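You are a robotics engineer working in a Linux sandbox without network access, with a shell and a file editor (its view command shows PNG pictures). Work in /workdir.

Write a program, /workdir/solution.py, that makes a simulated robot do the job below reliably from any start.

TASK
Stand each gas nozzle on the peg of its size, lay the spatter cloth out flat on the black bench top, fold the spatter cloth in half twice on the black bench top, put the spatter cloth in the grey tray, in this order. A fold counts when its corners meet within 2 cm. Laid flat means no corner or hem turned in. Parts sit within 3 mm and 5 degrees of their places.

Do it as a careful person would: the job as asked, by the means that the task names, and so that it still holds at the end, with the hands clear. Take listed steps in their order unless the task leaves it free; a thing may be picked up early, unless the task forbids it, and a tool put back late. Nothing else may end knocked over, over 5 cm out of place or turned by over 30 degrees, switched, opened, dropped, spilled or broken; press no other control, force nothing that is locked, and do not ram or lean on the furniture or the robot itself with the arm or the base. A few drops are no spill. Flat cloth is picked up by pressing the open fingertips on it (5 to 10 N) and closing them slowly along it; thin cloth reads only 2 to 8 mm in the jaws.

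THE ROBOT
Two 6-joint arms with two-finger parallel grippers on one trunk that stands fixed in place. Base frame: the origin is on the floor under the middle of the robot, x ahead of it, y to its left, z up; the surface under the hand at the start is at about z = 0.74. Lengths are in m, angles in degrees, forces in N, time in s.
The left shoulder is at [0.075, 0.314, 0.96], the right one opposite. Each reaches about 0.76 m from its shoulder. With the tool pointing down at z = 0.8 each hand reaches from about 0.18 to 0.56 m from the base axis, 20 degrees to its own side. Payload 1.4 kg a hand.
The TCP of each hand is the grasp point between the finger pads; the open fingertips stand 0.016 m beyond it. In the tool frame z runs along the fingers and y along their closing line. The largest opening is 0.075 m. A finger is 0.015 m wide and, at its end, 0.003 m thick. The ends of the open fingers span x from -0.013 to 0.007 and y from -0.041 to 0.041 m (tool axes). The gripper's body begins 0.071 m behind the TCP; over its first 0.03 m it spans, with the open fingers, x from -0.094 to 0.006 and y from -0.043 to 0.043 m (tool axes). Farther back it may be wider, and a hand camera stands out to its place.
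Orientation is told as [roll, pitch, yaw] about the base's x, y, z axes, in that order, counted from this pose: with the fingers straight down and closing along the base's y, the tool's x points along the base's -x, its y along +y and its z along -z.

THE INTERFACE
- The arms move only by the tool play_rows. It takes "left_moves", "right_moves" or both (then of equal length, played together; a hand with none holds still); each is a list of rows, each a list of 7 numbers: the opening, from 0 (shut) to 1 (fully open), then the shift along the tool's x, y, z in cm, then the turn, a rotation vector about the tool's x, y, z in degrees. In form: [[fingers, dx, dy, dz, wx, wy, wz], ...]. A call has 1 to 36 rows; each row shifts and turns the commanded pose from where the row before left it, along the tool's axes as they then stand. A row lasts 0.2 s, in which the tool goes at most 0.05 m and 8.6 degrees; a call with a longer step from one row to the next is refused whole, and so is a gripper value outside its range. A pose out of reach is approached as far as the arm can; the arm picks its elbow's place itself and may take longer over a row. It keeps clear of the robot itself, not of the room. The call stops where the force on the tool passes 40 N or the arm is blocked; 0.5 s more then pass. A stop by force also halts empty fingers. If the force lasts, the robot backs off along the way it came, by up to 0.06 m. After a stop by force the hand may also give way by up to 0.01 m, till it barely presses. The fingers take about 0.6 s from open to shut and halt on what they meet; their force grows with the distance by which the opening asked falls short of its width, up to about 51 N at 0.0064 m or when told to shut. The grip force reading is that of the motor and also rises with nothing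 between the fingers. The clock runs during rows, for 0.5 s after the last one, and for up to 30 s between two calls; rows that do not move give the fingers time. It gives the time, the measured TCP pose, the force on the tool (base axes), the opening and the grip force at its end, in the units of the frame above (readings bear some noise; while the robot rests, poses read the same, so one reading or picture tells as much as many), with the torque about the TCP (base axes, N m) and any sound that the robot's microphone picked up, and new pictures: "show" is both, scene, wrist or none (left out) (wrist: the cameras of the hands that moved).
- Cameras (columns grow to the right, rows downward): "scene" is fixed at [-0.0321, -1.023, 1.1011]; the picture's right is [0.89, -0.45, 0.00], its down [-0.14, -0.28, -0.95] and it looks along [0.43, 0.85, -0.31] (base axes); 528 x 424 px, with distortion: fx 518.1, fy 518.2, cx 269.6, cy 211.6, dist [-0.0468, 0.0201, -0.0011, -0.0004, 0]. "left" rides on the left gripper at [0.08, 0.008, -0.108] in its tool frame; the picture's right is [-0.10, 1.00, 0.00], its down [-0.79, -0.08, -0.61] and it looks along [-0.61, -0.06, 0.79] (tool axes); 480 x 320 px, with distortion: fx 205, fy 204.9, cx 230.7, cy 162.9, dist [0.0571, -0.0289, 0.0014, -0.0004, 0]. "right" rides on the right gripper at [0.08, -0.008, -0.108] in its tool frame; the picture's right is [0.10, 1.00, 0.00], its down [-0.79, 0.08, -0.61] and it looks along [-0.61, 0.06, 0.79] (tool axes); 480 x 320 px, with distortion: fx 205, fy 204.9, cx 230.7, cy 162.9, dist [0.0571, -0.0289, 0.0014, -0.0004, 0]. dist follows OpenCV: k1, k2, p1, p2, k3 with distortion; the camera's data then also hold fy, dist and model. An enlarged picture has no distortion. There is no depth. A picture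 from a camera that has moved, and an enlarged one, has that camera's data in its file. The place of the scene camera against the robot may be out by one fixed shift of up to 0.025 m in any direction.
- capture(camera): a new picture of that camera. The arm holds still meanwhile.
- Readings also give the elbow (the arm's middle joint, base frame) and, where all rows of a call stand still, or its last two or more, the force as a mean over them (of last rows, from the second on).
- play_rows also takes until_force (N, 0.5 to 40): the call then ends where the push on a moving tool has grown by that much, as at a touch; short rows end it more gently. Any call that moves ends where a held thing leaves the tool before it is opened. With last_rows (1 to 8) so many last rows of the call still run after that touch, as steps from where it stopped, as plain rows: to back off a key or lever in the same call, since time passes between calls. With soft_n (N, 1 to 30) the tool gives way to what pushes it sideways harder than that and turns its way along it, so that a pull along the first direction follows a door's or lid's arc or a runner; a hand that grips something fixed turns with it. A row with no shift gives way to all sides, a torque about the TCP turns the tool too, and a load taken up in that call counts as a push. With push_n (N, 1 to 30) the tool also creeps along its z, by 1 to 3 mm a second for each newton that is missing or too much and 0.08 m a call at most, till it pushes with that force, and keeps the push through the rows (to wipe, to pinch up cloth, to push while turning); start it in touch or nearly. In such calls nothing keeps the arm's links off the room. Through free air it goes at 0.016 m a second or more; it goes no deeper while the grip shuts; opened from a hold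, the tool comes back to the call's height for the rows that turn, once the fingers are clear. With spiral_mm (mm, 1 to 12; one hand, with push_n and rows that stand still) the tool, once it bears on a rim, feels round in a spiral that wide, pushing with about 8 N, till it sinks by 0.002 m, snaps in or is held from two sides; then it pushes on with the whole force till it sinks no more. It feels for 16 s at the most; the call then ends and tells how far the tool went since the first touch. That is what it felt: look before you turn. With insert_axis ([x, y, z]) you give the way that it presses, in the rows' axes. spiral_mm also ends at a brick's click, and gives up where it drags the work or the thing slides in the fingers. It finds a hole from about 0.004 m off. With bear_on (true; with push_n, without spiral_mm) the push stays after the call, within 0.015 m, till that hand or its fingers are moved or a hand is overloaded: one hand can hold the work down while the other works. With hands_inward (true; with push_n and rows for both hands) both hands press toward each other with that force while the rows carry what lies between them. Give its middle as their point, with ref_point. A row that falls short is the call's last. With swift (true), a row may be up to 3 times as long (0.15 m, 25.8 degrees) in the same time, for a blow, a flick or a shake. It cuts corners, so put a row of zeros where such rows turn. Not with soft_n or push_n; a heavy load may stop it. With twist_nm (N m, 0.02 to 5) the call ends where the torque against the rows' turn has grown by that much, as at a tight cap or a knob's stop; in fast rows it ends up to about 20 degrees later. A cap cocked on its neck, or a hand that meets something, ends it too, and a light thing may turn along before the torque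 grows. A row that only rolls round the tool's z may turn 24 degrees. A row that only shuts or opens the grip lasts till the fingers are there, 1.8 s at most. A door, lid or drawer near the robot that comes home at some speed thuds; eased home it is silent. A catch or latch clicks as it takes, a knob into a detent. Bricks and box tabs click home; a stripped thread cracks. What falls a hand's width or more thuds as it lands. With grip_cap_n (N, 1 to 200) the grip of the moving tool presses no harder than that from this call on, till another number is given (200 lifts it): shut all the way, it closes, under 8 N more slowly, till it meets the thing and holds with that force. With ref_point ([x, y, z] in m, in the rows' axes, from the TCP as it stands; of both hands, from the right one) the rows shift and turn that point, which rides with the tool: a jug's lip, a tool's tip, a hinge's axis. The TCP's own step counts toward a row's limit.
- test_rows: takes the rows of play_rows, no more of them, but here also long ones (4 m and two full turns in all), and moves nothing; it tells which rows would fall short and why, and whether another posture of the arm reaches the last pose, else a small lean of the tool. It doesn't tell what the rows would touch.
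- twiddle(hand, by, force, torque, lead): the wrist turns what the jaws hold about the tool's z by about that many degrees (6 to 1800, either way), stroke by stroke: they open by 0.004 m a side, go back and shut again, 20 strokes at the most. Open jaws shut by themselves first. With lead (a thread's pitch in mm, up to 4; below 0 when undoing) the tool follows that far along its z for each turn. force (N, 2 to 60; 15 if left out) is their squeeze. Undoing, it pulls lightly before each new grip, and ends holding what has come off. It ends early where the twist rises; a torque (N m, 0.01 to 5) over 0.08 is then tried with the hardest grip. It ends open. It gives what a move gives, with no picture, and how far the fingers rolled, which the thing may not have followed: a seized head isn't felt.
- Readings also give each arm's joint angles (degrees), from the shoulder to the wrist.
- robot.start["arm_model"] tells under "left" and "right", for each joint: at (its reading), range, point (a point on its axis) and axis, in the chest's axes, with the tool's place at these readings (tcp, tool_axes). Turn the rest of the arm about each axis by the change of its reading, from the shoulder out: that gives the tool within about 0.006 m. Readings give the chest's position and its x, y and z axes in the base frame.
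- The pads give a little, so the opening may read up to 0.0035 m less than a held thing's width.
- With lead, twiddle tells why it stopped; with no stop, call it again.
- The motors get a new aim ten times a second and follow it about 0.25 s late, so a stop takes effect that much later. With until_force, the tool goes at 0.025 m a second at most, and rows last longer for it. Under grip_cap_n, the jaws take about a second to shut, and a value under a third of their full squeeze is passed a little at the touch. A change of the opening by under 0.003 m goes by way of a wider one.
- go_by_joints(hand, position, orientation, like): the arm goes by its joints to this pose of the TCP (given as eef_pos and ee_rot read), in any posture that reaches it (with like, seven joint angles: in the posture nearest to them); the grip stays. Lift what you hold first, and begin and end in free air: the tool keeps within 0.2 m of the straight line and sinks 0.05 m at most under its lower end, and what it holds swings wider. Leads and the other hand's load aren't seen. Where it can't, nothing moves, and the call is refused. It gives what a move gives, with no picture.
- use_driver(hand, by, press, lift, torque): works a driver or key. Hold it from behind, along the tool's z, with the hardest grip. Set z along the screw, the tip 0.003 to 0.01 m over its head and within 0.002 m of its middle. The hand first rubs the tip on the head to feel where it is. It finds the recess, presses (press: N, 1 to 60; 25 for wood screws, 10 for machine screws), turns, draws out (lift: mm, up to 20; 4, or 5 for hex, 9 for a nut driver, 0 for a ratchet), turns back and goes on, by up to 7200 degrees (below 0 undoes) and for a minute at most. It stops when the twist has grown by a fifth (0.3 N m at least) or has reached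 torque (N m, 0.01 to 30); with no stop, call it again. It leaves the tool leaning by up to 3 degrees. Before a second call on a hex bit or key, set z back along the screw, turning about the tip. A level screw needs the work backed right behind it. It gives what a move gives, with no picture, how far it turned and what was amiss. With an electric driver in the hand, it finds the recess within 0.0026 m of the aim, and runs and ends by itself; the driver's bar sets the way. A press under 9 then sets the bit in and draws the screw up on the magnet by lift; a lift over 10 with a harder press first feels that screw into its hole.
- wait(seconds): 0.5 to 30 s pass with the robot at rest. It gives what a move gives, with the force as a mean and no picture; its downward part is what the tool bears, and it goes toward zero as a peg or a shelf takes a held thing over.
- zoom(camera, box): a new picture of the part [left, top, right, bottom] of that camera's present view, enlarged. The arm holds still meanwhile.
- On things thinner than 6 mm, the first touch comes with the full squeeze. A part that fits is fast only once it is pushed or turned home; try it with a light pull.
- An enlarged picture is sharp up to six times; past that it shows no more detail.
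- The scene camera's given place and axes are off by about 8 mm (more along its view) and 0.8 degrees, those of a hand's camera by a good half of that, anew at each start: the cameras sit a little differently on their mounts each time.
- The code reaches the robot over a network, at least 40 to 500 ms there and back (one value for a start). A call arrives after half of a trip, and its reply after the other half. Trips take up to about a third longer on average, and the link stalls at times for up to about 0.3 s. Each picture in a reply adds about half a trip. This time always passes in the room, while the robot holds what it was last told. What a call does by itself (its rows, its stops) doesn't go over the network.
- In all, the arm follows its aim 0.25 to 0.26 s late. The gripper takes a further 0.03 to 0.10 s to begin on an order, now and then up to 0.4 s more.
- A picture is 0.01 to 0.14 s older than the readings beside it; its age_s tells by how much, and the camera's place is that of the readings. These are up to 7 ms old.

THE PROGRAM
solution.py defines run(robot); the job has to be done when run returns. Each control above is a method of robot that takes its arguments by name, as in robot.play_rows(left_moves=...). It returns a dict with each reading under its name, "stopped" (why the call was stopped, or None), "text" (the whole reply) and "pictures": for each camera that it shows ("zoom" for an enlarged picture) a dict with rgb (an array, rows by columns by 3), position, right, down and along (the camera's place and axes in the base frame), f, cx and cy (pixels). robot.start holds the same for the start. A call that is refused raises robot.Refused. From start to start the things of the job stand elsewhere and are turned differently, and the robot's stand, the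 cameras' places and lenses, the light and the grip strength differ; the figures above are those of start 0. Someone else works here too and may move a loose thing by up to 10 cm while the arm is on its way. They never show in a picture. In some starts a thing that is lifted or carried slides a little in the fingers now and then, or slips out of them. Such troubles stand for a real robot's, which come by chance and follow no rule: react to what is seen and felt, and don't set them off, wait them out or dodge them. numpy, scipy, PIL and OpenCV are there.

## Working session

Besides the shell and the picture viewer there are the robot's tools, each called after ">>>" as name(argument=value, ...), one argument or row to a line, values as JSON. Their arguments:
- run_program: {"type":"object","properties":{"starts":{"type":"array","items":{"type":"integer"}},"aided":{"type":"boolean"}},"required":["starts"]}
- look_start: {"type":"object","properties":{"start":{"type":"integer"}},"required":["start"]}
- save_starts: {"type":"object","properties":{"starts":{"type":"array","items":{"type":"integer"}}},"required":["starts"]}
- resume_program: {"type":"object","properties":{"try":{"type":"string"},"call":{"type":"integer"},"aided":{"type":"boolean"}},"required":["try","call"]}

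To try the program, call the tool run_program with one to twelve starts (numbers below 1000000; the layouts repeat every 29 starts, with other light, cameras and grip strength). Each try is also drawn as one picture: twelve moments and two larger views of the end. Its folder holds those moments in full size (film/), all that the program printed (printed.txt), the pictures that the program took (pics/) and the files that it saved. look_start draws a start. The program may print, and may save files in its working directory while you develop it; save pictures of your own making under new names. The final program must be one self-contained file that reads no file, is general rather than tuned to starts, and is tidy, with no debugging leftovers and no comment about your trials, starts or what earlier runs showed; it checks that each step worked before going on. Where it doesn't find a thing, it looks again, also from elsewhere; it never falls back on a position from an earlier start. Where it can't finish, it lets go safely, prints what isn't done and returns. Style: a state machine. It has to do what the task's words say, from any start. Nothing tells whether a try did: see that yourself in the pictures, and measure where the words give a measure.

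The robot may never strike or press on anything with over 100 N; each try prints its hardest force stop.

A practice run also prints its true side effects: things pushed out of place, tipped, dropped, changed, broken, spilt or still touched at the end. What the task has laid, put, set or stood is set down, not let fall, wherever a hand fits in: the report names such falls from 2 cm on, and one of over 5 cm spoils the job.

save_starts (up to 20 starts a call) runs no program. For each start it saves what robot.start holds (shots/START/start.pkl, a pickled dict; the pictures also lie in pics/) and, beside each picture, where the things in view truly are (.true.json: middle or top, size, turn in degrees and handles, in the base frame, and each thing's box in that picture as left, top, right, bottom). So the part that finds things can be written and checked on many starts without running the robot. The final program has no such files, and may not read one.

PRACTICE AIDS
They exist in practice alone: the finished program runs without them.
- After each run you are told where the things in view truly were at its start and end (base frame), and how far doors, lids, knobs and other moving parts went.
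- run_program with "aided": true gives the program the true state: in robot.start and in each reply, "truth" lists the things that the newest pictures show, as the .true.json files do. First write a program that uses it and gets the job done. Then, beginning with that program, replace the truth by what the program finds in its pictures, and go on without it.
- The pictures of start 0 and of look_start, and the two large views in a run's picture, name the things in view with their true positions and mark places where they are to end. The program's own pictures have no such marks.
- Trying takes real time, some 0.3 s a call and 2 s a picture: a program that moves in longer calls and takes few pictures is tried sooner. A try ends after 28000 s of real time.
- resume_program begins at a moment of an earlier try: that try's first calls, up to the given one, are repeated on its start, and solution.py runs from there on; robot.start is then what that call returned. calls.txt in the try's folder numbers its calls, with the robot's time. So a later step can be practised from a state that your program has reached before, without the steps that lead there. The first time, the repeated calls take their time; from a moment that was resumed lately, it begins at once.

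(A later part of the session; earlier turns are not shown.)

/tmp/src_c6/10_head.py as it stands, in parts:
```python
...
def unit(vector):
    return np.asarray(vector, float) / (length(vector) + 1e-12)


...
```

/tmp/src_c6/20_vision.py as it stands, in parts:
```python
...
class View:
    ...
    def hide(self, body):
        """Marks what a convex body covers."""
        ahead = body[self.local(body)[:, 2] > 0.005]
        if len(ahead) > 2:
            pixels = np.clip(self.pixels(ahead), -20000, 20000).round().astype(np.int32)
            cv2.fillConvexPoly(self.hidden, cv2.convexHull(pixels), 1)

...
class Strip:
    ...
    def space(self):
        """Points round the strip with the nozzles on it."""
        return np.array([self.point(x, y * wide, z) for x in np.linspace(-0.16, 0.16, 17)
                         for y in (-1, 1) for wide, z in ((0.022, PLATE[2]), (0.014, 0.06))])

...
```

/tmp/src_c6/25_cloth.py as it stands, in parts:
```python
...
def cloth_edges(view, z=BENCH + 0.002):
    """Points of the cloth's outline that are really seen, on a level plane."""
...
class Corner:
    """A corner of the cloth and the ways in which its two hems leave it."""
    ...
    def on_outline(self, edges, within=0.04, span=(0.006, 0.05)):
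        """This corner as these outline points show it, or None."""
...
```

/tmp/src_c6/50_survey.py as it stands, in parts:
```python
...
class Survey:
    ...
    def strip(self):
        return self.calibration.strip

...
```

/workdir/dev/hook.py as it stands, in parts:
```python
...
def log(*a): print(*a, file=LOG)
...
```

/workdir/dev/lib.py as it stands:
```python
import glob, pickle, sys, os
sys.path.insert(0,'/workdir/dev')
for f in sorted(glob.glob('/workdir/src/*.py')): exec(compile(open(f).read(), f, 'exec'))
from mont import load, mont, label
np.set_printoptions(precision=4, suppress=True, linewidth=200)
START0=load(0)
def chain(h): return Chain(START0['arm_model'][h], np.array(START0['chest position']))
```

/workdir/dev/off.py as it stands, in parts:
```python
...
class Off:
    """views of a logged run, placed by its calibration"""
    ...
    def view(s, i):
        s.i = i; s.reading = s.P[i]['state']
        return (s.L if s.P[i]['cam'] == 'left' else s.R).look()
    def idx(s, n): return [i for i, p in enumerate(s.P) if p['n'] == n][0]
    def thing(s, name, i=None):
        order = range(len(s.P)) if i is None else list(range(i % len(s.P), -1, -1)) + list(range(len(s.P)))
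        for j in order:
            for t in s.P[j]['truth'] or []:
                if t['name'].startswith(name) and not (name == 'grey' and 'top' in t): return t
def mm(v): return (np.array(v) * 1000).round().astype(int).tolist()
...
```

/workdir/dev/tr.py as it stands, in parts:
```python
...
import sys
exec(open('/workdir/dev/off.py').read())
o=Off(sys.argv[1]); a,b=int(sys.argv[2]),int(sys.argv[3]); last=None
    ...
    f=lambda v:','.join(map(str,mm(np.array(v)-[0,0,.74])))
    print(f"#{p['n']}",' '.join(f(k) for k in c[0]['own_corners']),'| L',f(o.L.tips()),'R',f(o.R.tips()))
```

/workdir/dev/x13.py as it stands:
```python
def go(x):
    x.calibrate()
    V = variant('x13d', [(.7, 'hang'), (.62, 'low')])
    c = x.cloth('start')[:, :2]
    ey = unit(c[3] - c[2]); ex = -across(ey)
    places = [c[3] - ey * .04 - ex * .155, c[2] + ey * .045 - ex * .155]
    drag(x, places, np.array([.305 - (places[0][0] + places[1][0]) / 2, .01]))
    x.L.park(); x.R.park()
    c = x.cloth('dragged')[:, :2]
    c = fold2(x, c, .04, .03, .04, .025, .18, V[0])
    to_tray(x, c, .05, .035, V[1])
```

View /workdir/view/a.png

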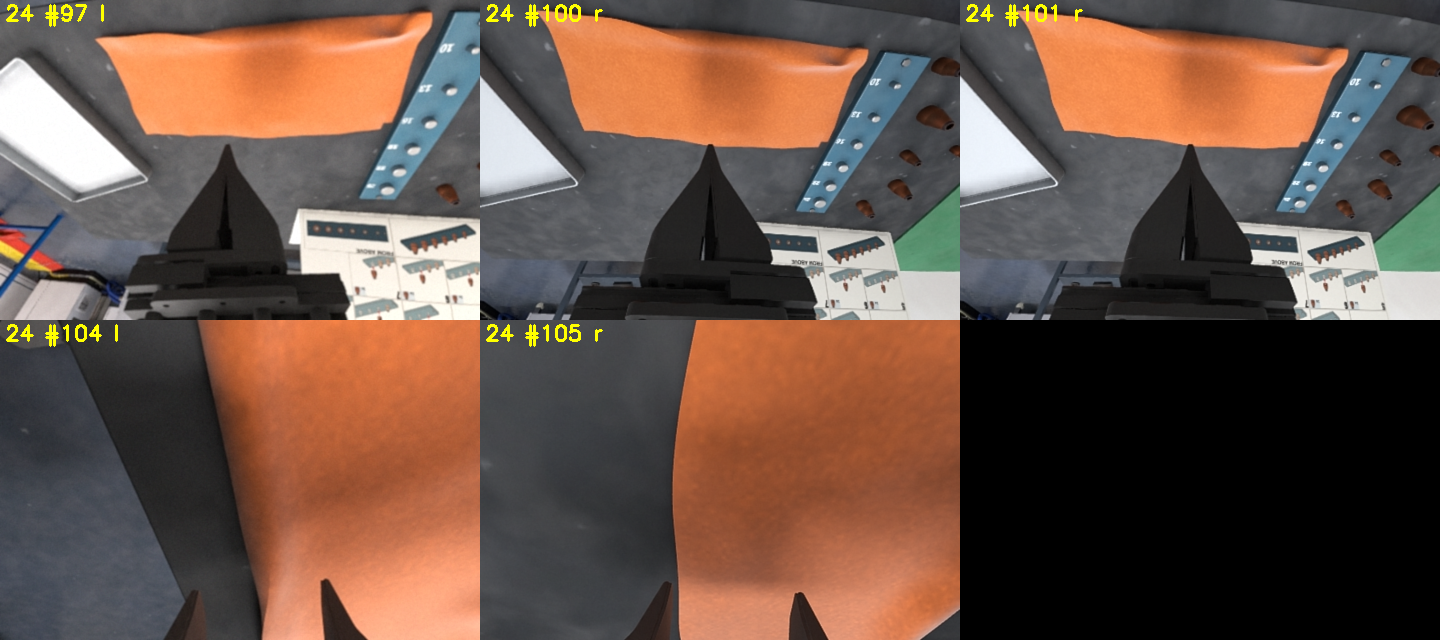

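```bash
cd /workdir; cat > /tmp/r.py <<'P'
exec(open('/workdir/dev/off.py').read())
import re
for s in (5,10,16,24):
    o=Off(f'044_start{s}'); L=open(f'/workdir/runs/044_start{s}/log.txt').read().split('\n')
    i=[k for k,l in enumerate(L) if ' f1 gaps' in l][0]; j=[k for k,l in enumerate(L[:i]) if ' pinch [' in l][-1]
    c=[k for k,l in enumerate(L[:j]) if 'capture' in l][-1]; n=int(L[c].split()[0][1:])
    k=np.array(o.thing('spatter',o.idx(n))['own_corners'])[:,:2]; out=[]
    for m,(a,b,cc) in ((n-1,(0,3,1)),(n,(1,2,0))):
        v=o.view(o.idx(m)); v.hide(o.strip.space()); e=cloth_edges(v); sid=unit(k[cc]-k[a]); w=unit(k[b]-k[a])
        f=[Corner(k[a],[sid,w]).on_outline(e,.05,(.01,.06)),Corner(k[b],[sid,-w]).on_outline(e,.05,(.01,.06))]
        out.append([None if q is None else mm(q.p-k[z]) for q,z in zip(f,(a,b))]+[mm((k[a]+k[b])[0]/2)])
    print(s,out)
    for l in L[c+3:j]:
        r=re.findall(r'\| \w \[([-\d.]+), \S+ ([-\d.]+)\] \[(\S+) (\S+) \S+ F\[(\S+) \S+ (\S+)\] w(\S+)',l)
        print('   ',l.split()[0],' | '.join(' '.join(x).replace(',','') for x in r), 'STOP' if 'stopped' in l else '')
P
python /tmp/r.py
```

```text
5 [[[4, -2], [-1, -5], 469], [[-8, -6], [-10, -9], 479]]
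    #225 0.4712 0.7704 -1.3 2.2 -3.5 1.0 0.0399 | 0.4782 0.7714 -1.5 0.2 -0.3 1.0 0.0399 
    #226 0.4734 0.7581 -1.3 2.0 -0.9 7.3 0.0399 | 0.4765 0.7566 -1.0 0.2 1.0 7.7 0.0399 
    #227 0.4734 0.758 -0.9 1.9 1.1 10.4 0.0399 | 0.4764 0.7564 -0.7 0.3 -0.5 7.5 0.0399 
    #228 0.4735 0.7583 -0.8 2.1 0.6 7.5 0.0399 | 0.4764 0.7564 -0.6 0.3 -1.0 7.9 0.0399 
    #229 0.4759 0.7604 -0.3 2.3 -0.2 0.4 0.0049 | 0.4781 0.759 -0.7 0.7 -0.1 1.4 0.0038 STOP
    #230 0.4754 0.7584 -0.3 1.8 0.4 7.1 0.0049 | 0.4772 0.7566 -0.5 0.3 1.2 8.6 0.0038 
    #231 0.4753 0.7584 -0.4 1.8 -1.2 7.3 0.0023 | 0.4772 0.7566 -0.5 0.3 -0.2 8.1 0.0015 
    #232 0.4759 0.7599 -0.2 2.1 2.0 1.5 0.0023 | 0.478 0.7583 -0.7 0.5 -0.7 3.0 0.0015 
10 [[[2, 0], [-5, -2], 461], [[-8, 7], [-5, 7], 461]]
    #136 0.4656 0.7718 0.6 1.4 0.0 0.6 0.0402 | 0.4619 0.7661 2.3 2.6 -0.6 0.8 0.0398 
    #137 0.4638 0.7581 0.4 1.2 0.0 8.4 0.0402 | 0.4618 0.7564 2.0 2.3 1.4 10.9 0.0398 
    #138 0.4638 0.7581 0.4 1.2 -1.2 8.0 0.0402 | 0.4622 0.7563 2.4 2.5 -1.9 5.2 0.0398 
    #139 0.4638 0.7581 0.7 1.2 1.4 9.9 0.0402 | 0.4621 0.756 2.5 2.4 -0.7 10.1 0.0398 
    #140 0.4638 0.7581 0.7 1.3 0.8 8.7 0.0402 | 0.4622 0.7562 2.4 2.6 -1.4 7.9 0.0398 
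    #141 0.4635 0.7582 0.7 1.4 0.3 9.1 0.002 | 0.4636 0.7562 2.3 2.7 -0.5 8.4 0.0023 
    #142 0.4648 0.7599 1.1 1.6 2.1 2.6 0.002 | 0.4637 0.7573 2.2 3.2 -0.9 0.5 0.0023 
16 [[[5, 3], [-2, 3], 460], [[8, -1], [13, 14], 440]]
    #165 0.4603 0.7723 -2.0 0.9 -0.5 0.5 0.0399 | 0.4546 0.768 0.6 0.2 1.7 1.3 0.0399 
    #166 0.459 0.7564 -1.8 0.3 -0.3 8.1 0.0399 | 0.4542 0.7581 0.4 0.0 -1.9 8.2 0.0399 
    #167 0.4587 0.7563 -1.3 0.2 1.1 9.7 0.0399 | 0.4546 0.7581 0.1 -0.1 1.2 11.7 0.0399 
    #168 0.4585 0.7562 -1.4 0.2 -1.9 7.4 0.0399 | 0.4546 0.759 -0.8 -0.1 0.2 6.9 0.0399 
    #169 0.4585 0.7562 -1.4 0.2 -1.4 8.6 0.0399 | 0.4542 0.7591 -1.1 0.0 0.2 5.6 0.0399 
    #170 0.4585 0.7562 -1.4 0.2 -1.4 7.3 0.0399 | 0.4541 0.7583 -1.5 0.1 -0.2 9.4 0.0399 
    #171 0.4585 0.7562 -1.4 0.2 -1.0 8.3 0.0399 | 0.454 0.7582 -1.7 0.0 -0.7 9.3 0.0399 
    #172 0.4585 0.7562 -1.4 0.2 -1.0 8.2 0.0399 | 0.4538 0.7582 -2.3 0.0 0.9 8.5 0.0399 
    #173 0.459 0.7563 -1.5 0.1 -0.4 6.7 0.0017 | 0.4558 0.7582 -3.1 -0.2 -0.6 7.9 0.002 
    #174 0.4598 0.7577 -1.3 0.5 0.1 2.2 0.0017 | 0.4562 0.7603 -3.3 0.1 -0.3 3.0 0.002 
24 [[[-2, 4], [-6, -3], 444], [[-9, -8], [-14, -8], 462]]
    #72 0.4454 0.7717 0.0 1.5 1.0 1.2 0.0399 | 0.4607 0.7733 -1.2 -0.8 -1.6 0.2 0.0396 
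    #73 0.4457 0.7579 -0.1 1.1 -1.3 7.3 0.0399 | 0.4582 0.7564 -0.3 -0.9 0.2 8.3 0.0396 
    #74 0.4458 0.7578 0.0 1.1 0.8 10.0 0.0399 | 0.4583 0.7563 -0.5 -0.8 0.1 9.8 0.0394 
    #75 0.4457 0.7577 0.4 1.0 0.2 11.5 0.0399 | 0.4582 0.7563 -0.6 -0.8 0.7 9.1 0.0396 
    #76 0.4459 0.7583 0.7 1.3 -0.6 6.3 0.0399 | 0.4582 0.7563 -0.6 -0.8 1.1 10.2 0.0396 
    #77 0.4459 0.7583 0.7 1.3 0.1 6.9 0.0399 | 0.4581 0.7566 -1.0 -0.6 -1.5 7.9 0.0396 
    #78 0.4456 0.7583 0.7 1.1 0.3 6.7 0.0019 | 0.4565 0.7568 -0.9 -0.6 -0.1 8.1 0.0027 
    #79 0.4473 0.76 1.0 1.3 0.0 0.6 0.0019 | 0.4586 0.7589 -1.4 -0.4 -0.4 0.7 0.0027 
```

```bash
cd /workdir; ls runs | grep "^03[0-5]"; for r in runs/031_* runs/032_* runs/033_*; do echo == $r; cut -c1-200 $r/printed.txt | head -14; done; grep -n "def fold2\|def one\|def second" -A42 dev/x13.py dev/x14.py dev/xlib.py | cut -d- -f3- | head -60
```

```text
030_start1
030_start16
030_start24
030_start3
030_start5
031_start5
032_start5
033_start5
034_start1
035_start17
035_start2
035_start20
035_start26
035_start6
035_start9
== runs/031_start5
#3 start [[589, 198, 8], [624, -232, 10], [640, -247, 1], [610, 191, 1]] 0.54 0.758 {}
drag None [[2.7, -0.3, 4.8], [2.1, 0.2, 4.1]]
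#12 dragged [[430, 211, 1], [471, -223, 7], [490, -236, 1], [454, 201, 1]] 0.55 0.758 {}
pinch right 0.0057 2 tip [-0. -1. -1.] roll 4.1 6.5 moved [-4. -0.  6.]
#24 gripped [[433, 197, 1], [461, -241, 14], [481, -249, 6], [456, 188, 1]] 0.53 0.761 {}
#27 apex [[433, 197, 1], [432, -22, 186], [454, -11, 179], [456, 188, 1]] 0.34 0.934 {}
#30 held [[433, 200, 1], [414, 184, 27], [443, 183, 35], [457, 190, 1]] 0.28 0.786 {}
#36 f2 [[433, 199, 1], [423, 196, 5], [448, 189, 3], [457, 190, 1]] 0.28 0.782 {}
gaps [[-7, 6], [-17, 3], [8, -5], [17, -4]]
real 400
== runs/032_start5
variant 0 (0.7, 'hang')
#3 start [[589, 198, 8], [624, -232, 10], [640, -247, 1], [610, 191, 1]] 0.54 0.758 {}
drag None [[2.3, -0.5, 5.5], [3.5, 0.4, 5.6]]
#12 dragged [[429, 211, 2], [471, -224, 5], [493, -237, 1], [456, 201, 1]] 0.56 0.758 {}
pinch right 0.0019 6 tip [-1. -0. -1.] roll 2.6 8.1 moved [-1.  0.  2.]
#28 gripped [[429, 199, 2], [461, -240, 3], [489, -248, 1], [456, 189, 1]] 0.55 0.758 {}
#31 apex [[429, 199, 2], [338, -53, 113], [378, -52, 12], [456, 189, 1]] 0.35 0.93 {}
#34 held [[429, 199, 2], [325, 93, 5], [376, -7, 13], [456, 189, 1]] 0.29 0.784 {}
#40 f2 [[429, 199, 2], [325, 89, 5], [376, -7, 12], [456, 189, 1]] 0.29 0.777 {}
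gaps [[33, 82], [-71, -29], [-20, -125], [60, 72]]
pinch right 0.0042 5 tip [-1. -2. -1.] roll 2.4 7.1 moved [ 4. 10. 16.]
#55 gripped [[423, 195, 2], [320, 75, 6], [377, -13, 12], [450, 185, 1]] 0.27 0.775 {}
#58 over [[483, -406, 50], [496, -388, 61], [575, -336, 64], [473, -421, 53]] 0.11 1.04 {}
#61 held [[513, -426, 5], [517, -397, 5], [583, -359, 5], [459, -485, 5]] 0.18 0.806 {}
== runs/033_start5
variant 1 (0.62, 'low')
#3 start [[589, 198, 8], [624, -232, 10], [640, -247, 1], [610, 191, 1]] 0.54 0.758 {}
drag None [[2.5, -0.5, 4.3], [3.6, 0.8, 6.0]]
#12 dragged [[429, 210, 2], [471, -224, 6], [490, -237, 1], [454, 201, 1]] 0.55 0.758 {}
pinch right 0.0061 4 tip [ 1.  0. -1.] roll 2.9 7.7 moved [-2.  1.  6.]
#26 gripped [[432, 195, 2], [456, -242, 6], [481, -252, 1], [456, 185, 1]] 0.54 0.763 {}
#29 apex [[432, 195, 2], [374, -88, 119], [322, -75, 84], [456, 185, 1]] 0.35 0.929 {}
#32 held [[433, 197, 1], [391, 98, 35], [335, 63, 13], [457, 187, 1]] 0.27 0.79 {}
#39 f2 [[433, 197, 1], [391, 103, 36], [335, 65, 10], [457, 187, 1]] 0.27 0.791 {}
gaps [[29, 59], [-13, -35], [-69, -73], [53, 49]]
pinch right 0.0042 3 tip [-2. -3. -0.] roll 3.4 7.0 moved [ 0. -0.  2.]
#52 gripped [[425, 191, 1], [385, 102, 40], [327, 66, 5], [449, 182, 1]] 0.27 0.797 {}
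#55 over [[559, -330, 48], [556, -330, 51], [509, -387, 9], [589, -334, 43]] 0.22 0.839 {}
#58 held [[551, -342, 7], [552, -348, 9], [496, -408, 10], [582, -344, 5]] 0.26 0.793 {}
dev/xlib.py:223:def fold2(x, c, op, d, end, hend, apex, share=.5):
    arm = x.R; H = Hands(arm); x.L.park()
    off = np.array([-.008, -.004])
    ey = unit(c[0] + c[3] - c[1] - c[2]); ex = -across(ey)
    start = (c[1] + c[2]) / 2 - ex * .18 * share + off; goal = (c[0] + c[3]) / 2 - ex * .18 * share + off
    arm.travel(*tips_at(start, .06, pointing(heading(ex))), op / .075)
    v = arm.look(np.array([at(start, BENCH)]), .05); E = cloth_edges(v, BENCH + .003)
    E = E[np.abs((E - start) @ ex) < .01]; start = start + ey * np.median((E - start) @ ey)
    if not grab2(x, [arm], [edge_goal(arm, start, ey, heading(ex), op, d, .003, x)], op): return
    x.cloth('gripped'); arm.look(np.array([arm.pose()[0]]), .05)
    t0 = (arm.pose()[0] + arm.pose()[1][:, 2] * TIP)[:2]; t1 = goal - ey * end
    legs = [[reach(x, arm, t0 + (t1 - t0) * s, h, heading(ex))] for s, h in ((.02, .02), (.25, .55 * apex), (.5, apex), (.6, .9 * apex), (.8, .45 * apex + .5 * hend), (1, hend))]
    H.follow(legs[:3], 0, .02); x.cloth('apex'); arm.look()
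    H.follow(legs[3:], 0, .015); x.cloth('held'); arm.look()
    H.let_go(.03, away=(0, 0, .12)); arm.look(); arm.park()
    c = x.cloth('f2')[:, :2]; both('gaps', mm(c - c.mean(0)))
    return c
def to_tray(x, c, op, d, mode, share=.5):
    arm = x.R; H = Hands(arm); off = np.array([-.008, -.004])
    x.link.picture('scene'); T = x.spy.truth['grey tray']; mid = np.array(T['centre'][:2]) + off; u = direction(T['yaw'])
    ey = np.array([0, 1.]); ex = -across(ey)
    start = c.mean(0) - ey * .215 - ex * .17 * share + off
    arm.travel(*tips_at(start, .07, pointing(0)), op / .075)
    v = arm.look(np.array([at(start, BENCH)]), .06); E = cloth_edges(v, BENCH + .005)
    E = E[np.abs((E - start) @ ex) < .01]; start = start + ey * np.median((E - start) @ ey)
    if not grab2(x, [arm], [edge_goal(arm, start, ey, 0, op, d, .006, x)], op, top=.004): return
    x.cloth('gripped'); arm.look(np.array([arm.pose()[0]]), .05)
    t0 = (arm.pose()[0] + arm.pose()[1][:, 2] * TIP)[:2]; yaw = heading(u) + 90
    mid = mid - across(u) * .17 * (share - .5)
    if mode == 'hang':
        legs = [(t0 + ey * .01, .03, 0), (t0 + ey * .15, .2, 0), (t0 + ey * .15, .27, 0), (mid - u * .095, .27, yaw), (mid - u * .09, .215, yaw), (mid + u * .01, .11, yaw), (mid + u * .09, .02, yaw)]
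    else:
        legs = [(t0, .03, 0), (mid - u * .24, .06, yaw), (mid - u * .15, .08, yaw), (mid + u * .03, .08, yaw), (mid + u * .095, .05, yaw), (mid + u * .095, .02, yaw)]
    legs = [[reach(x, arm, *leg)] for leg in legs]
    H.follow(legs[:4], 0, .025); x.cloth('over'); arm.look()
    H.follow(legs[4:], 0, .015); x.cloth('held'); arm.look()
    H.let_go(.03, away=(0, 0, .16)); arm.look(); arm.park()
    c = x.cloth('tray')[:, :2]; both('gaps', mm(c - c.mean(0)))
    return c
```

```bash
cd /workdir; wc -l src/*.py dev/*.py; cat src/10_head.py src/30_arm.py
```

```text
   107 src/10_head.py
   384 src/20_vision.py
   218 src/25_cloth.py
   343 src/30_arm.py
   142 src/40_hands.py
    73 src/50_survey.py
   198 src/60_nozzles.py
   378 src/70_cloth.py
     4 dev/ab.py
    96 dev/base.py
    17 dev/cal1.py
    35 dev/cal2.py
    32 dev/cal3.py
    14 dev/cal4.py
    14 dev/cal5.py
    27 dev/cal6.py
    13 dev/cal7.py
    43 dev/cal8.py
    44 dev/cal9.py
    15 dev/crop.py
    12 dev/e1.py
    12 dev/e2.py
    27 dev/e3.py
    84 dev/fit0.py
    52 dev/hook.py
    11 dev/lg.py
     7 dev/lib.py
     7 dev/m.py
    16 dev/mont.py
    24 dev/off.py
    17 dev/pk.py
     9 dev/plot.py
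    14 dev/st1.py
    20 dev/st2.py
    16 dev/summ.py
    12 dev/tr.py
    61 dev/vis.py
    25 dev/x1.py
    47 dev/x10.py
    40 dev/x11.py
    45 dev/x12.py
    11 dev/x13.py
    28 dev/x14.py
    16 dev/x15.py
    15 dev/x16.py
    15 dev/x2.py
     8 dev/x3.py
    18 dev/x4.py
    42 dev/x5.py
    18 dev/x6.py
    49 dev/x7.py
    35 dev/x8.py
    19 dev/x9.py
   261 dev/xlib.py
     4 dev/y1.py
    70 dev/y2.py
    29 dev/y3.py
    67 dev/y4.py
    78 dev/y5.py
    58 dev/y6.py
    79 dev/ylib.py
  3675 total
"""Stand the gas nozzles on their pegs, lay the spatter cloth flat, fold it twice
and put it in the grey tray.

Everything is found with the hand cameras. The bolted peg strip serves as the
target that tells how far each hand really lies from its readings. The job is a
state machine (class Job); each state checks its result and names the next one.
"""
import copy

import cv2
import numpy as np
from scipy.ndimage import map_coordinates
from scipy.spatial.transform import Rotation

BENCH = 0.74
STAND = (0.165, 0.85)  # the front edge of the robot's own table: x, z
UP = np.array([0.0, 0.0, 1.0])
FULL_OPENING = 0.075
TIP = 0.016  # how far the fingertips stand beyond the TCP

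PLATE = np.array([0.351, 0.0727, 0.011])  # length, width, thickness of the peg strip
PEG_HEIGHT = 0.015
SIZES = (10, 13, 16, 19, 22, 25)
PEG_X = {size: (i - 2.5) * 0.053 - 0.0028 for i, size in enumerate(SIZES)}

LONG, SHORT = 0.44, 0.35  # the sides of the cloth
TRAY_SIDE, TRAY_HEIGHT = 0.28, 0.035


class Trouble(Exception):
    """A step did not work; the state machine decides what to try next."""


# ---------------------------------------------------------------- geometry

def turn(vector):
    return cv2.Rodrigues(np.asarray(vector, float))[0]


def turn_vector(matrix):
    return Rotation.from_matrix(matrix).as_rotvec()


def from_angles(roll, pitch, yaw):
    matrix = Rotation.from_euler('xyz', [roll, pitch, yaw], degrees=True).as_matrix()
    return matrix @ np.diag([-1.0, 1.0, -1.0])


def pointing(yaw, tilt=0.0):
    """Tool axes with a level closing line and the fingers tilted forward."""
    return from_angles(0.0, -tilt, yaw)


def length(vector):
    return float(np.linalg.norm(vector))


def unit(vector):
    return np.asarray(vector, float) / (length(vector) + 1e-12)


def at(point, z):
    return np.array([point[0], point[1], z], float)


def heading(vector):
    return float(np.degrees(np.arctan2(vector[1], vector[0])))


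def direction(degrees):
    return np.array([np.cos(np.radians(degrees)), np.sin(np.radians(degrees))])


def across(vector):
    return np.array([-vector[1], vector[0]])


def wrapped(degrees, period=360.0):
    return (degrees + period / 2) % period - period / 2


def ring(radius, z, x=0.0, count=32):
    angles = np.linspace(0, 2 * np.pi, count, endpoint=False)
    return np.c_[x + radius * np.cos(angles), radius * np.sin(angles), np.full(count, z)]


def rectangle(middle, yaw, along, wide):
    """Its corners, anticlockwise from the left one at the back end."""
    ahead, left = direction(yaw) * along / 2, across(direction(yaw)) * wide / 2
    return np.asarray(middle[:2]) + np.array([left - ahead, -left - ahead, ahead - left, ahead + left])


def round_trip(corners, count=30):
    """Points all along the sides of a polygon."""
    return np.linspace(corners, np.roll(corners, -1, axis=0), count, endpoint=False).reshape(-1, 2)


def mirrored(point, origin, way):
    offset = point - origin
    return origin + 2 * (offset @ way) * way - offset


def lever(offset):
    """Maps a small shift and turn about a point to one about a point at this offset."""
    matrix = np.eye(6)
    matrix[:3, 3:] = np.cross(np.eye(3), offset).T
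    return matrix


# ---------------------------------------------------------------- arms

class Chain:
    """The kinematics of one arm."""

    def __init__(self, model, chest):
        self.moving = [k for k, axis in enumerate(model['axis']) if length(axis) > 0.5]
        self.rest = np.radians(model['at'])[self.moving]
        self.low, self.high = np.radians(model['range'])[self.moving].T
        self.points = np.array(model['point'])[self.moving] + chest
        self.axes = np.array([unit(model['axis'][k]) for k in self.moving])
        self.tcp = np.array(model['tcp']) + chest
        self.tool = Rotation.from_matrix(np.array(model['tool_axes']).T).as_matrix()
        self.shoulder = self.points[0]

    def forward(self, joints):
        R, t, axes, points = np.eye(3), np.zeros(3), [], []
        for axis, point, angle in zip(self.axes, self.points, joints - self.rest):
            axes.append(R @ axis)
            points.append(R @ point + t)
            step = turn(axis * angle)
            R, t = R @ step, t + R @ (point - step @ point)
        p = R @ self.tcp + t
        return p, R @ self.tool, np.vstack([np.cross(axes, p - np.array(points)).T, np.array(axes).T])

    def solve(self, p, R):
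        """Joint angles for this pose and whether they reach it."""
        azimuth = heading(p - self.shoulder)
        swing = np.radians([azimuth, azimuth - heading(np.cross(R[:, 1], UP))])
        joints = np.radians([0.0, 30.0, 90.0, 50.0, 90.0, 0.0])
        joints[0] = swing[0] * self.axes[0, 2]
        joints[5] = swing[1] * self.axes[0, 2]
        previous = np.inf
        for count in range(25):
            now, axes, jacobian = self.forward(joints)
            error = np.r_[p - now, 0.2 * cv2.Rodrigues(R @ axes.T)[0].ravel()]
            if length(error) < 5e-4 or (count > 5 and length(error) > 0.97 * previous):
                break
            previous = length(error)
            jacobian[3:] *= 0.2
            step = np.linalg.solve(jacobian.T @ jacobian + 2e-5 * np.eye(6), jacobian.T @ error)
            joints = np.clip(joints + step * min(1.0, 0.5 / np.abs(step).max()), self.low, self.high)
        return joints, length(error) < 5e-4


def tips_at(place, height, R):
    """The TCP pose that puts the fingertips this high over a place on the bench."""
    return at(place, BENCH + height) - R[:, 2] * TIP, R


def clear_of_stand(eye, place):
    """Whether the robot's stand leaves the view of this place on the bench free."""
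    share = (STAND[1] - BENCH) / max(eye[2] - BENCH, 0.01)
    return place[0] + (eye[0] - place[0]) * share > STAND[0]


def rolling_axis(R):
    """The level axis about which a turn raises one fingertip against the other."""
    return unit(np.cross(R[:, 1], UP))


def row_count(shift, swing, step):
    return int(max(1, np.ceil(length(shift) / step), np.ceil(np.degrees(length(swing)) / 7.5)))


class Arm:
    """One arm with its camera. Poses are the true ones, as far as they are known."""

    SIGMA = np.r_[[0.02] * 6, [0.004] * 3, [0.025] * 3, [0.001] * 3, [0.012] * 3]
    STIFFNESS = np.array([80.0, 80.0, 80.0, 10.0, 10.0, 10.0])  # of the joints, N m per radian

    def __init__(self, link, name):
        start = link.robot.start
        self.link, self.name = link, name
        self.side = 1 if name == 'left' else -1
        self.chain = Chain(link.model[name], np.array(start['chest position']))
        self.grip = min(1.0, self.width / FULL_OPENING)
        self.offsets = np.zeros(len(self.SIGMA))  # of the joints, in base axes, in tool axes
        self.shift = np.zeros(3)  # of the fingers against the camera
        self.roll = 0.0  # at which both fingertips last bore alike
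        p, R = self.reading()
        self.lens = View(link.picture(name))
        self.mount_p, self.mount_R = R.T @ (self.lens.p - p), R.T @ self.lens.R

    def value(self, key):
        return self.link.reading[f'{self.name}_{key}']

    @property
    def width(self):
        return self.value('gripper_width')

    def reading(self):
        return np.array(self.value('eef_pos')), from_angles(*self.value('ee_rot'))

    def joints(self):
        return np.radians(self.value('joint angles'))[self.chain.moving]

    def error_basis(self, joints):
        _, R, jacobian = self.chain.forward(joints)
        return np.hstack([jacobian, np.eye(6), np.kron(np.eye(2), R)])

    def pose(self):
        p, R = self.reading()
        error = self.error_basis(self.joints()) @ self.offsets
        return p + error[:3], turn(error[3:]) @ R

    def as_read(self, p, R):
        error = self.error_basis(self.chain.solve(p, R)[0]) @ self.offsets
        return p - error[:3], turn(-error[3:]) @ R

    def reaches(self, p, R):
        """Whether the pose lies in reach with some room to every limit."""
        chain = self.chain
        joints, solved = chain.solve(np.asarray(p, float), R)
        if solved:
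            joints, solved = chain.solve(*self.as_read(p, R))
        room = np.minimum(joints - chain.low, chain.high - joints).min()
        return solved and room > np.radians(4) and joints[2] > np.radians(36)

    def tips(self):
        p, R = self.pose()
        return p + R[:, 2] * TIP

    def camera(self):
        p, R = self.pose()
        return p + R @ (self.mount_p - self.shift)

    def yielding(self, force):
        """The change of the command that makes the tool press down where it stands."""
        jacobian = self.chain.forward(self.joints())[2]
        return -force * (jacobian / self.STIFFNESS) @ jacobian[2]

    def tip_moment(self):
        """The torque that tells which fingertip bears more."""
        R = self.pose()[1]
        moment = np.array(self.value('moment')) - np.cross(R[:, 2] * TIP, self.value('ft_force'))
        return float(moment @ rolling_axis(R))

    def rows(self, path, step=0.04, counts=None):
        """Rows through the poses (p, R, grip) of a path; counts fixes the rows of each leg."""
        rows, (p, R) = [], self.reading()
        for leg, (goal_p, goal_R, grip) in enumerate(path):
            goal_p, goal_R = self.as_read(np.asarray(goal_p, float), goal_R)
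            swing = turn_vector(R.T @ goal_R)
            number = counts[leg] if counts else row_count(goal_p - p, swing, step)
            for k in range(number):
                shift = (R @ turn(swing * k / number)).T @ (goal_p - p) * 100 / number
                rows.append([grip, *shift, *np.degrees(swing / number)])
            p, R = goal_p, goal_R
        return rows

    def play(self, rows, **options):
        return self.link.play({self: rows}, **options)

    def move(self, p, R=None, grip=None, step=0.04, within=0.012, tries=3):
        """Goes straight to a pose, and on until it is there; tells whether it got there."""
        R = self.pose()[1] if R is None else R
        grip = self.grip if grip is None else grip
        for _ in range(tries):
            self.play(self.rows([(p, R, grip)], step))
            now_p, now_R = self.pose()
            if length(now_p - p) < within and length(turn_vector(now_R.T @ R)) < 0.02 + 3 * within:
                return True
        return False

    def travel(self, p, R, grip=None, height=0.87):
        """Goes to a pose in free air, by way of a safe height."""
        grip = self.grip if grip is None else grip
        now_p, now_R = self.pose()
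        path = []
        if now_p[2] < height - 0.015:
            path.append((at(now_p, height), now_R, self.grip))
        if now_p[0] < 0.27 and abs(now_p[1]) < 0.3 and length((p - now_p)[:2]) > 0.1:
            path.append(([0.29, now_p[1], max(height, now_p[2])], now_R, self.grip))
        start_yaw, end_yaw = (heading(np.cross(axes[:, 1], UP)) for axes in (now_R, R))
        if abs(start_yaw - end_yaw) > 120:
            middle = at((now_p + p) / 2, max(height, (now_p[2] + p[2]) / 2))
            path.append((middle, pointing((start_yaw + end_yaw) / 2, 10), grip))
        if p[2] < height - 0.015:
            path.append((at(p, height), R, grip))
        self.play(self.rows(path + [(p, R, grip)], 0.045))
        return length(self.pose()[0] - p) < 0.012 or self.move(p, R, grip, tries=2)

    def set_grip(self, opening, **options):
        return self.play([[opening / FULL_OPENING, 0, 0, 0, 0, 0, 0]], **options)

    def park(self):
        place = at(self.chain.shoulder + [0.17, 0.15 * self.side, 0], 0.96)
        if length(self.pose()[0] - place) > 0.03:
            self.travel(place, pointing(25 * self.side), 1.0, height=0.9)

    def leaning(self, p, R, lean):
        """The axes R leant away from the shoulder, which lengthens the reach."""
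        outward = unit(at(p - self.chain.shoulder, 0))
        return turn(np.cross(outward, UP) * np.radians(lean)) @ R

    def viewpoint(self, target, distance, yaw, lowest=0.86):
        """A pose in reach from which the camera sees the target above the fingers."""
        sight = self.mount_p + self.mount_R @ unit([0.0, -0.42, 1.0]) * distance
        options = [(lean, off) for lean in (0, 8, 16, 24, 32, 40, 48, -10)
                   for off in (0, 15, -15, 30, -30, 50, -50)]
        for lean, off in sorted(options, key=lambda o: abs(o[0]) + 0.6 * abs(o[1])):
            R = self.leaning(target, pointing(yaw + off), lean)
            p = target - R @ sight
            p = at(p, max(p[2], lowest))
            if self.reaches(p, R):
                return p, R
        return None

    def look_at(self, target, distance, yaw):
        pose = self.viewpoint(target, distance, yaw)
        if pose is None:
            return None
        self.travel(*pose, grip=1.0)
        return self.look()

    def tilt_for(self, place, height, yaw, least=0):
        """The least forward tilt with which the fingertips reach this high over the place."""
        for tilt in range(least, 81, 5):
            if self.reaches(*tips_at(place, height, pointing(yaw, tilt))):
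                return tilt
        raise Trouble(f'the {self.name} hand does not reach the cloth')

    def tilted(self, place, yaw):
        """The least tilted axes with a level closing line for work at a place on the bench."""
        return pointing(yaw, max(self.tilt_for(place, height, yaw) for height in (0.0, 0.08)))

    def stretched(self, place, height, R):
        """The pose with the fingertips over the place, leant as far as the reach asks."""
        for lean in range(0, 81, 4):
            pose = tips_at(place, height, self.leaning(at(place, 0), R, lean))
            if self.reaches(*pose):
                return pose
        raise Trouble(f'the {self.name} hand does not reach far enough')

    def look_from(self, p, yaw, grip=1.0):
        self.travel(*self.stretched(p, p[2] - BENCH - TIP, pointing(yaw)), grip=grip)
        return self.look()

    def look(self, around=None, margin=0.0):
        """A picture, enlarged to the given points if there are any."""
        box = None
        if around is not None:
            lens = copy.copy(self.lens)
            lens.p, lens.R = self.camera(), self.pose()[1] @ self.mount_R
            pixels = np.clip(lens.pixels(around), 0, lens.size)
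            pad = 2 * margin * lens.f / max(0.08, lens.local(around)[:, 2].mean())
            size = lens.size * np.clip(((np.ptp(pixels, axis=0) + pad) / lens.size).max(), 0.2, 0.9)
            corner = np.clip((pixels.min(0) + pixels.max(0) - size) / 2, 0, lens.size - size)
            box = [int(value) for value in (*corner, *(corner + size))]
        view = View(self.link.picture(self.name, box))
        view.read_R = view.R @ self.mount_R.T
        view.read_p = view.p - view.read_R @ self.mount_p
        view.arm, view.basis, view.opening = self, self.error_basis(self.joints()), self.width
        return self.placed(view)

    def placed(self, view):
        """The view with its camera where it is now believed to have been."""
        error = view.basis @ self.offsets
        view.tool_p, view.tool_R = view.read_p + error[:3], turn(error[3:]) @ view.read_R
        view.p = view.tool_p + view.tool_R @ (self.mount_p - self.shift)
        view.R = view.tool_R @ self.mount_R
        view.hidden = np.zeros_like(view.hidden)
        for body in gripper_bodies(view.opening):
            view.hide(body @ view.tool_R.T + view.tool_p)
        return view

    def find_fingers(self, views):
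        """Measures how the camera sits on its mount from views with the fingers open."""
        light = np.mean([view.light for view in views], axis=0)
        shift, share = finger_shift(views[0], light, self.mount_R.T, -self.mount_R.T @ self.mount_p,
                                    views[0].opening)
        if share > 0.6:
            self.shift = shift
        return share > 0.6


class Link:
    """The calls to the robot and its latest readings."""

    def __init__(self, robot):
        self.robot, self.reading = robot, robot.start
        self.model = robot.start['arm_model']

    def picture(self, camera, box=None):
        if box is None:
            return self.robot.capture(camera=camera)['pictures'][camera]
        return self.robot.zoom(camera=camera, box=box)['pictures']['zoom']

    def play(self, moves, **options):
        """Plays the rows of one or both arms; tells why they were stopped, if they were."""
        for first in range(0, len(next(iter(moves.values()))), 36):
            part = {arm: [[float(value) for value in row] for row in rows[first:first + 36]]
                    for arm, rows in moves.items()}
            self.reading = self.robot.play_rows(
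                **{f'{arm.name}_moves': rows for arm, rows in part.items()}, **options)
            for arm, rows in part.items():
                arm.grip = rows[-1][0]
            if self.reading['stopped']:
                return self.reading['stopped']
        return None

    def wait(self, seconds):
        self.reading = self.robot.wait(seconds=seconds)


class Calibration:
    """Estimates the strip's place and both arms' offsets from all views of the strip."""

    LOOSENESS = np.diag(np.r_[[0.0012] * 3, [0.004] * 3] ** 2)

    def __init__(self, arms, strip):
        self.arms, self.first, self.strip = arms, strip, strip
        self.equations = []

    def add(self, view, fit):
        self.add_all([(view, fit)])

    def add_all(self, sightings):
        """Takes in fits of the strip to views that their arms have just placed."""
        self.equations += [self.equation(view, fit) for view, fit in sightings]
        sigma = np.r_[Arm.SIGMA, Arm.SIGMA, 0.05, 0.05, 0.2]
        matrix = np.diag(sigma ** -2) + sum(a.T @ w @ a for a, w, _ in self.equations)
        state = np.linalg.solve(matrix, sum(a.T @ w @ b for a, w, b in self.equations))
        for arm, offsets in zip(self.arms, state[:-3].reshape(2, -1)):
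            arm.offsets = offsets
        self.strip = Strip(*(self.first.pose + state[-3:]))

    def equation(self, view, fit):
        arm, count = view.arm, len(Arm.SIGMA)
        to_tool = lever(view.tool_p - view.p)
        from_tool = np.linalg.inv(to_tool)
        information = from_tool.T @ fit.information @ from_tool
        information = np.linalg.solve(np.eye(6) + information @ self.LOOSENESS, information)
        sliding = lever(view.tool_p - self.strip.p)[:, [0, 1, 5]]
        row = np.zeros((6, 2 * count + 3))
        row[:, count * self.arms.index(arm):][:, :count] = view.basis
        row[:, -3:] = -sliding
        seen = (to_tool @ fit.x + view.basis @ arm.offsets
                - sliding @ (self.strip.pose - self.first.pose))
        return row, information, seen
```

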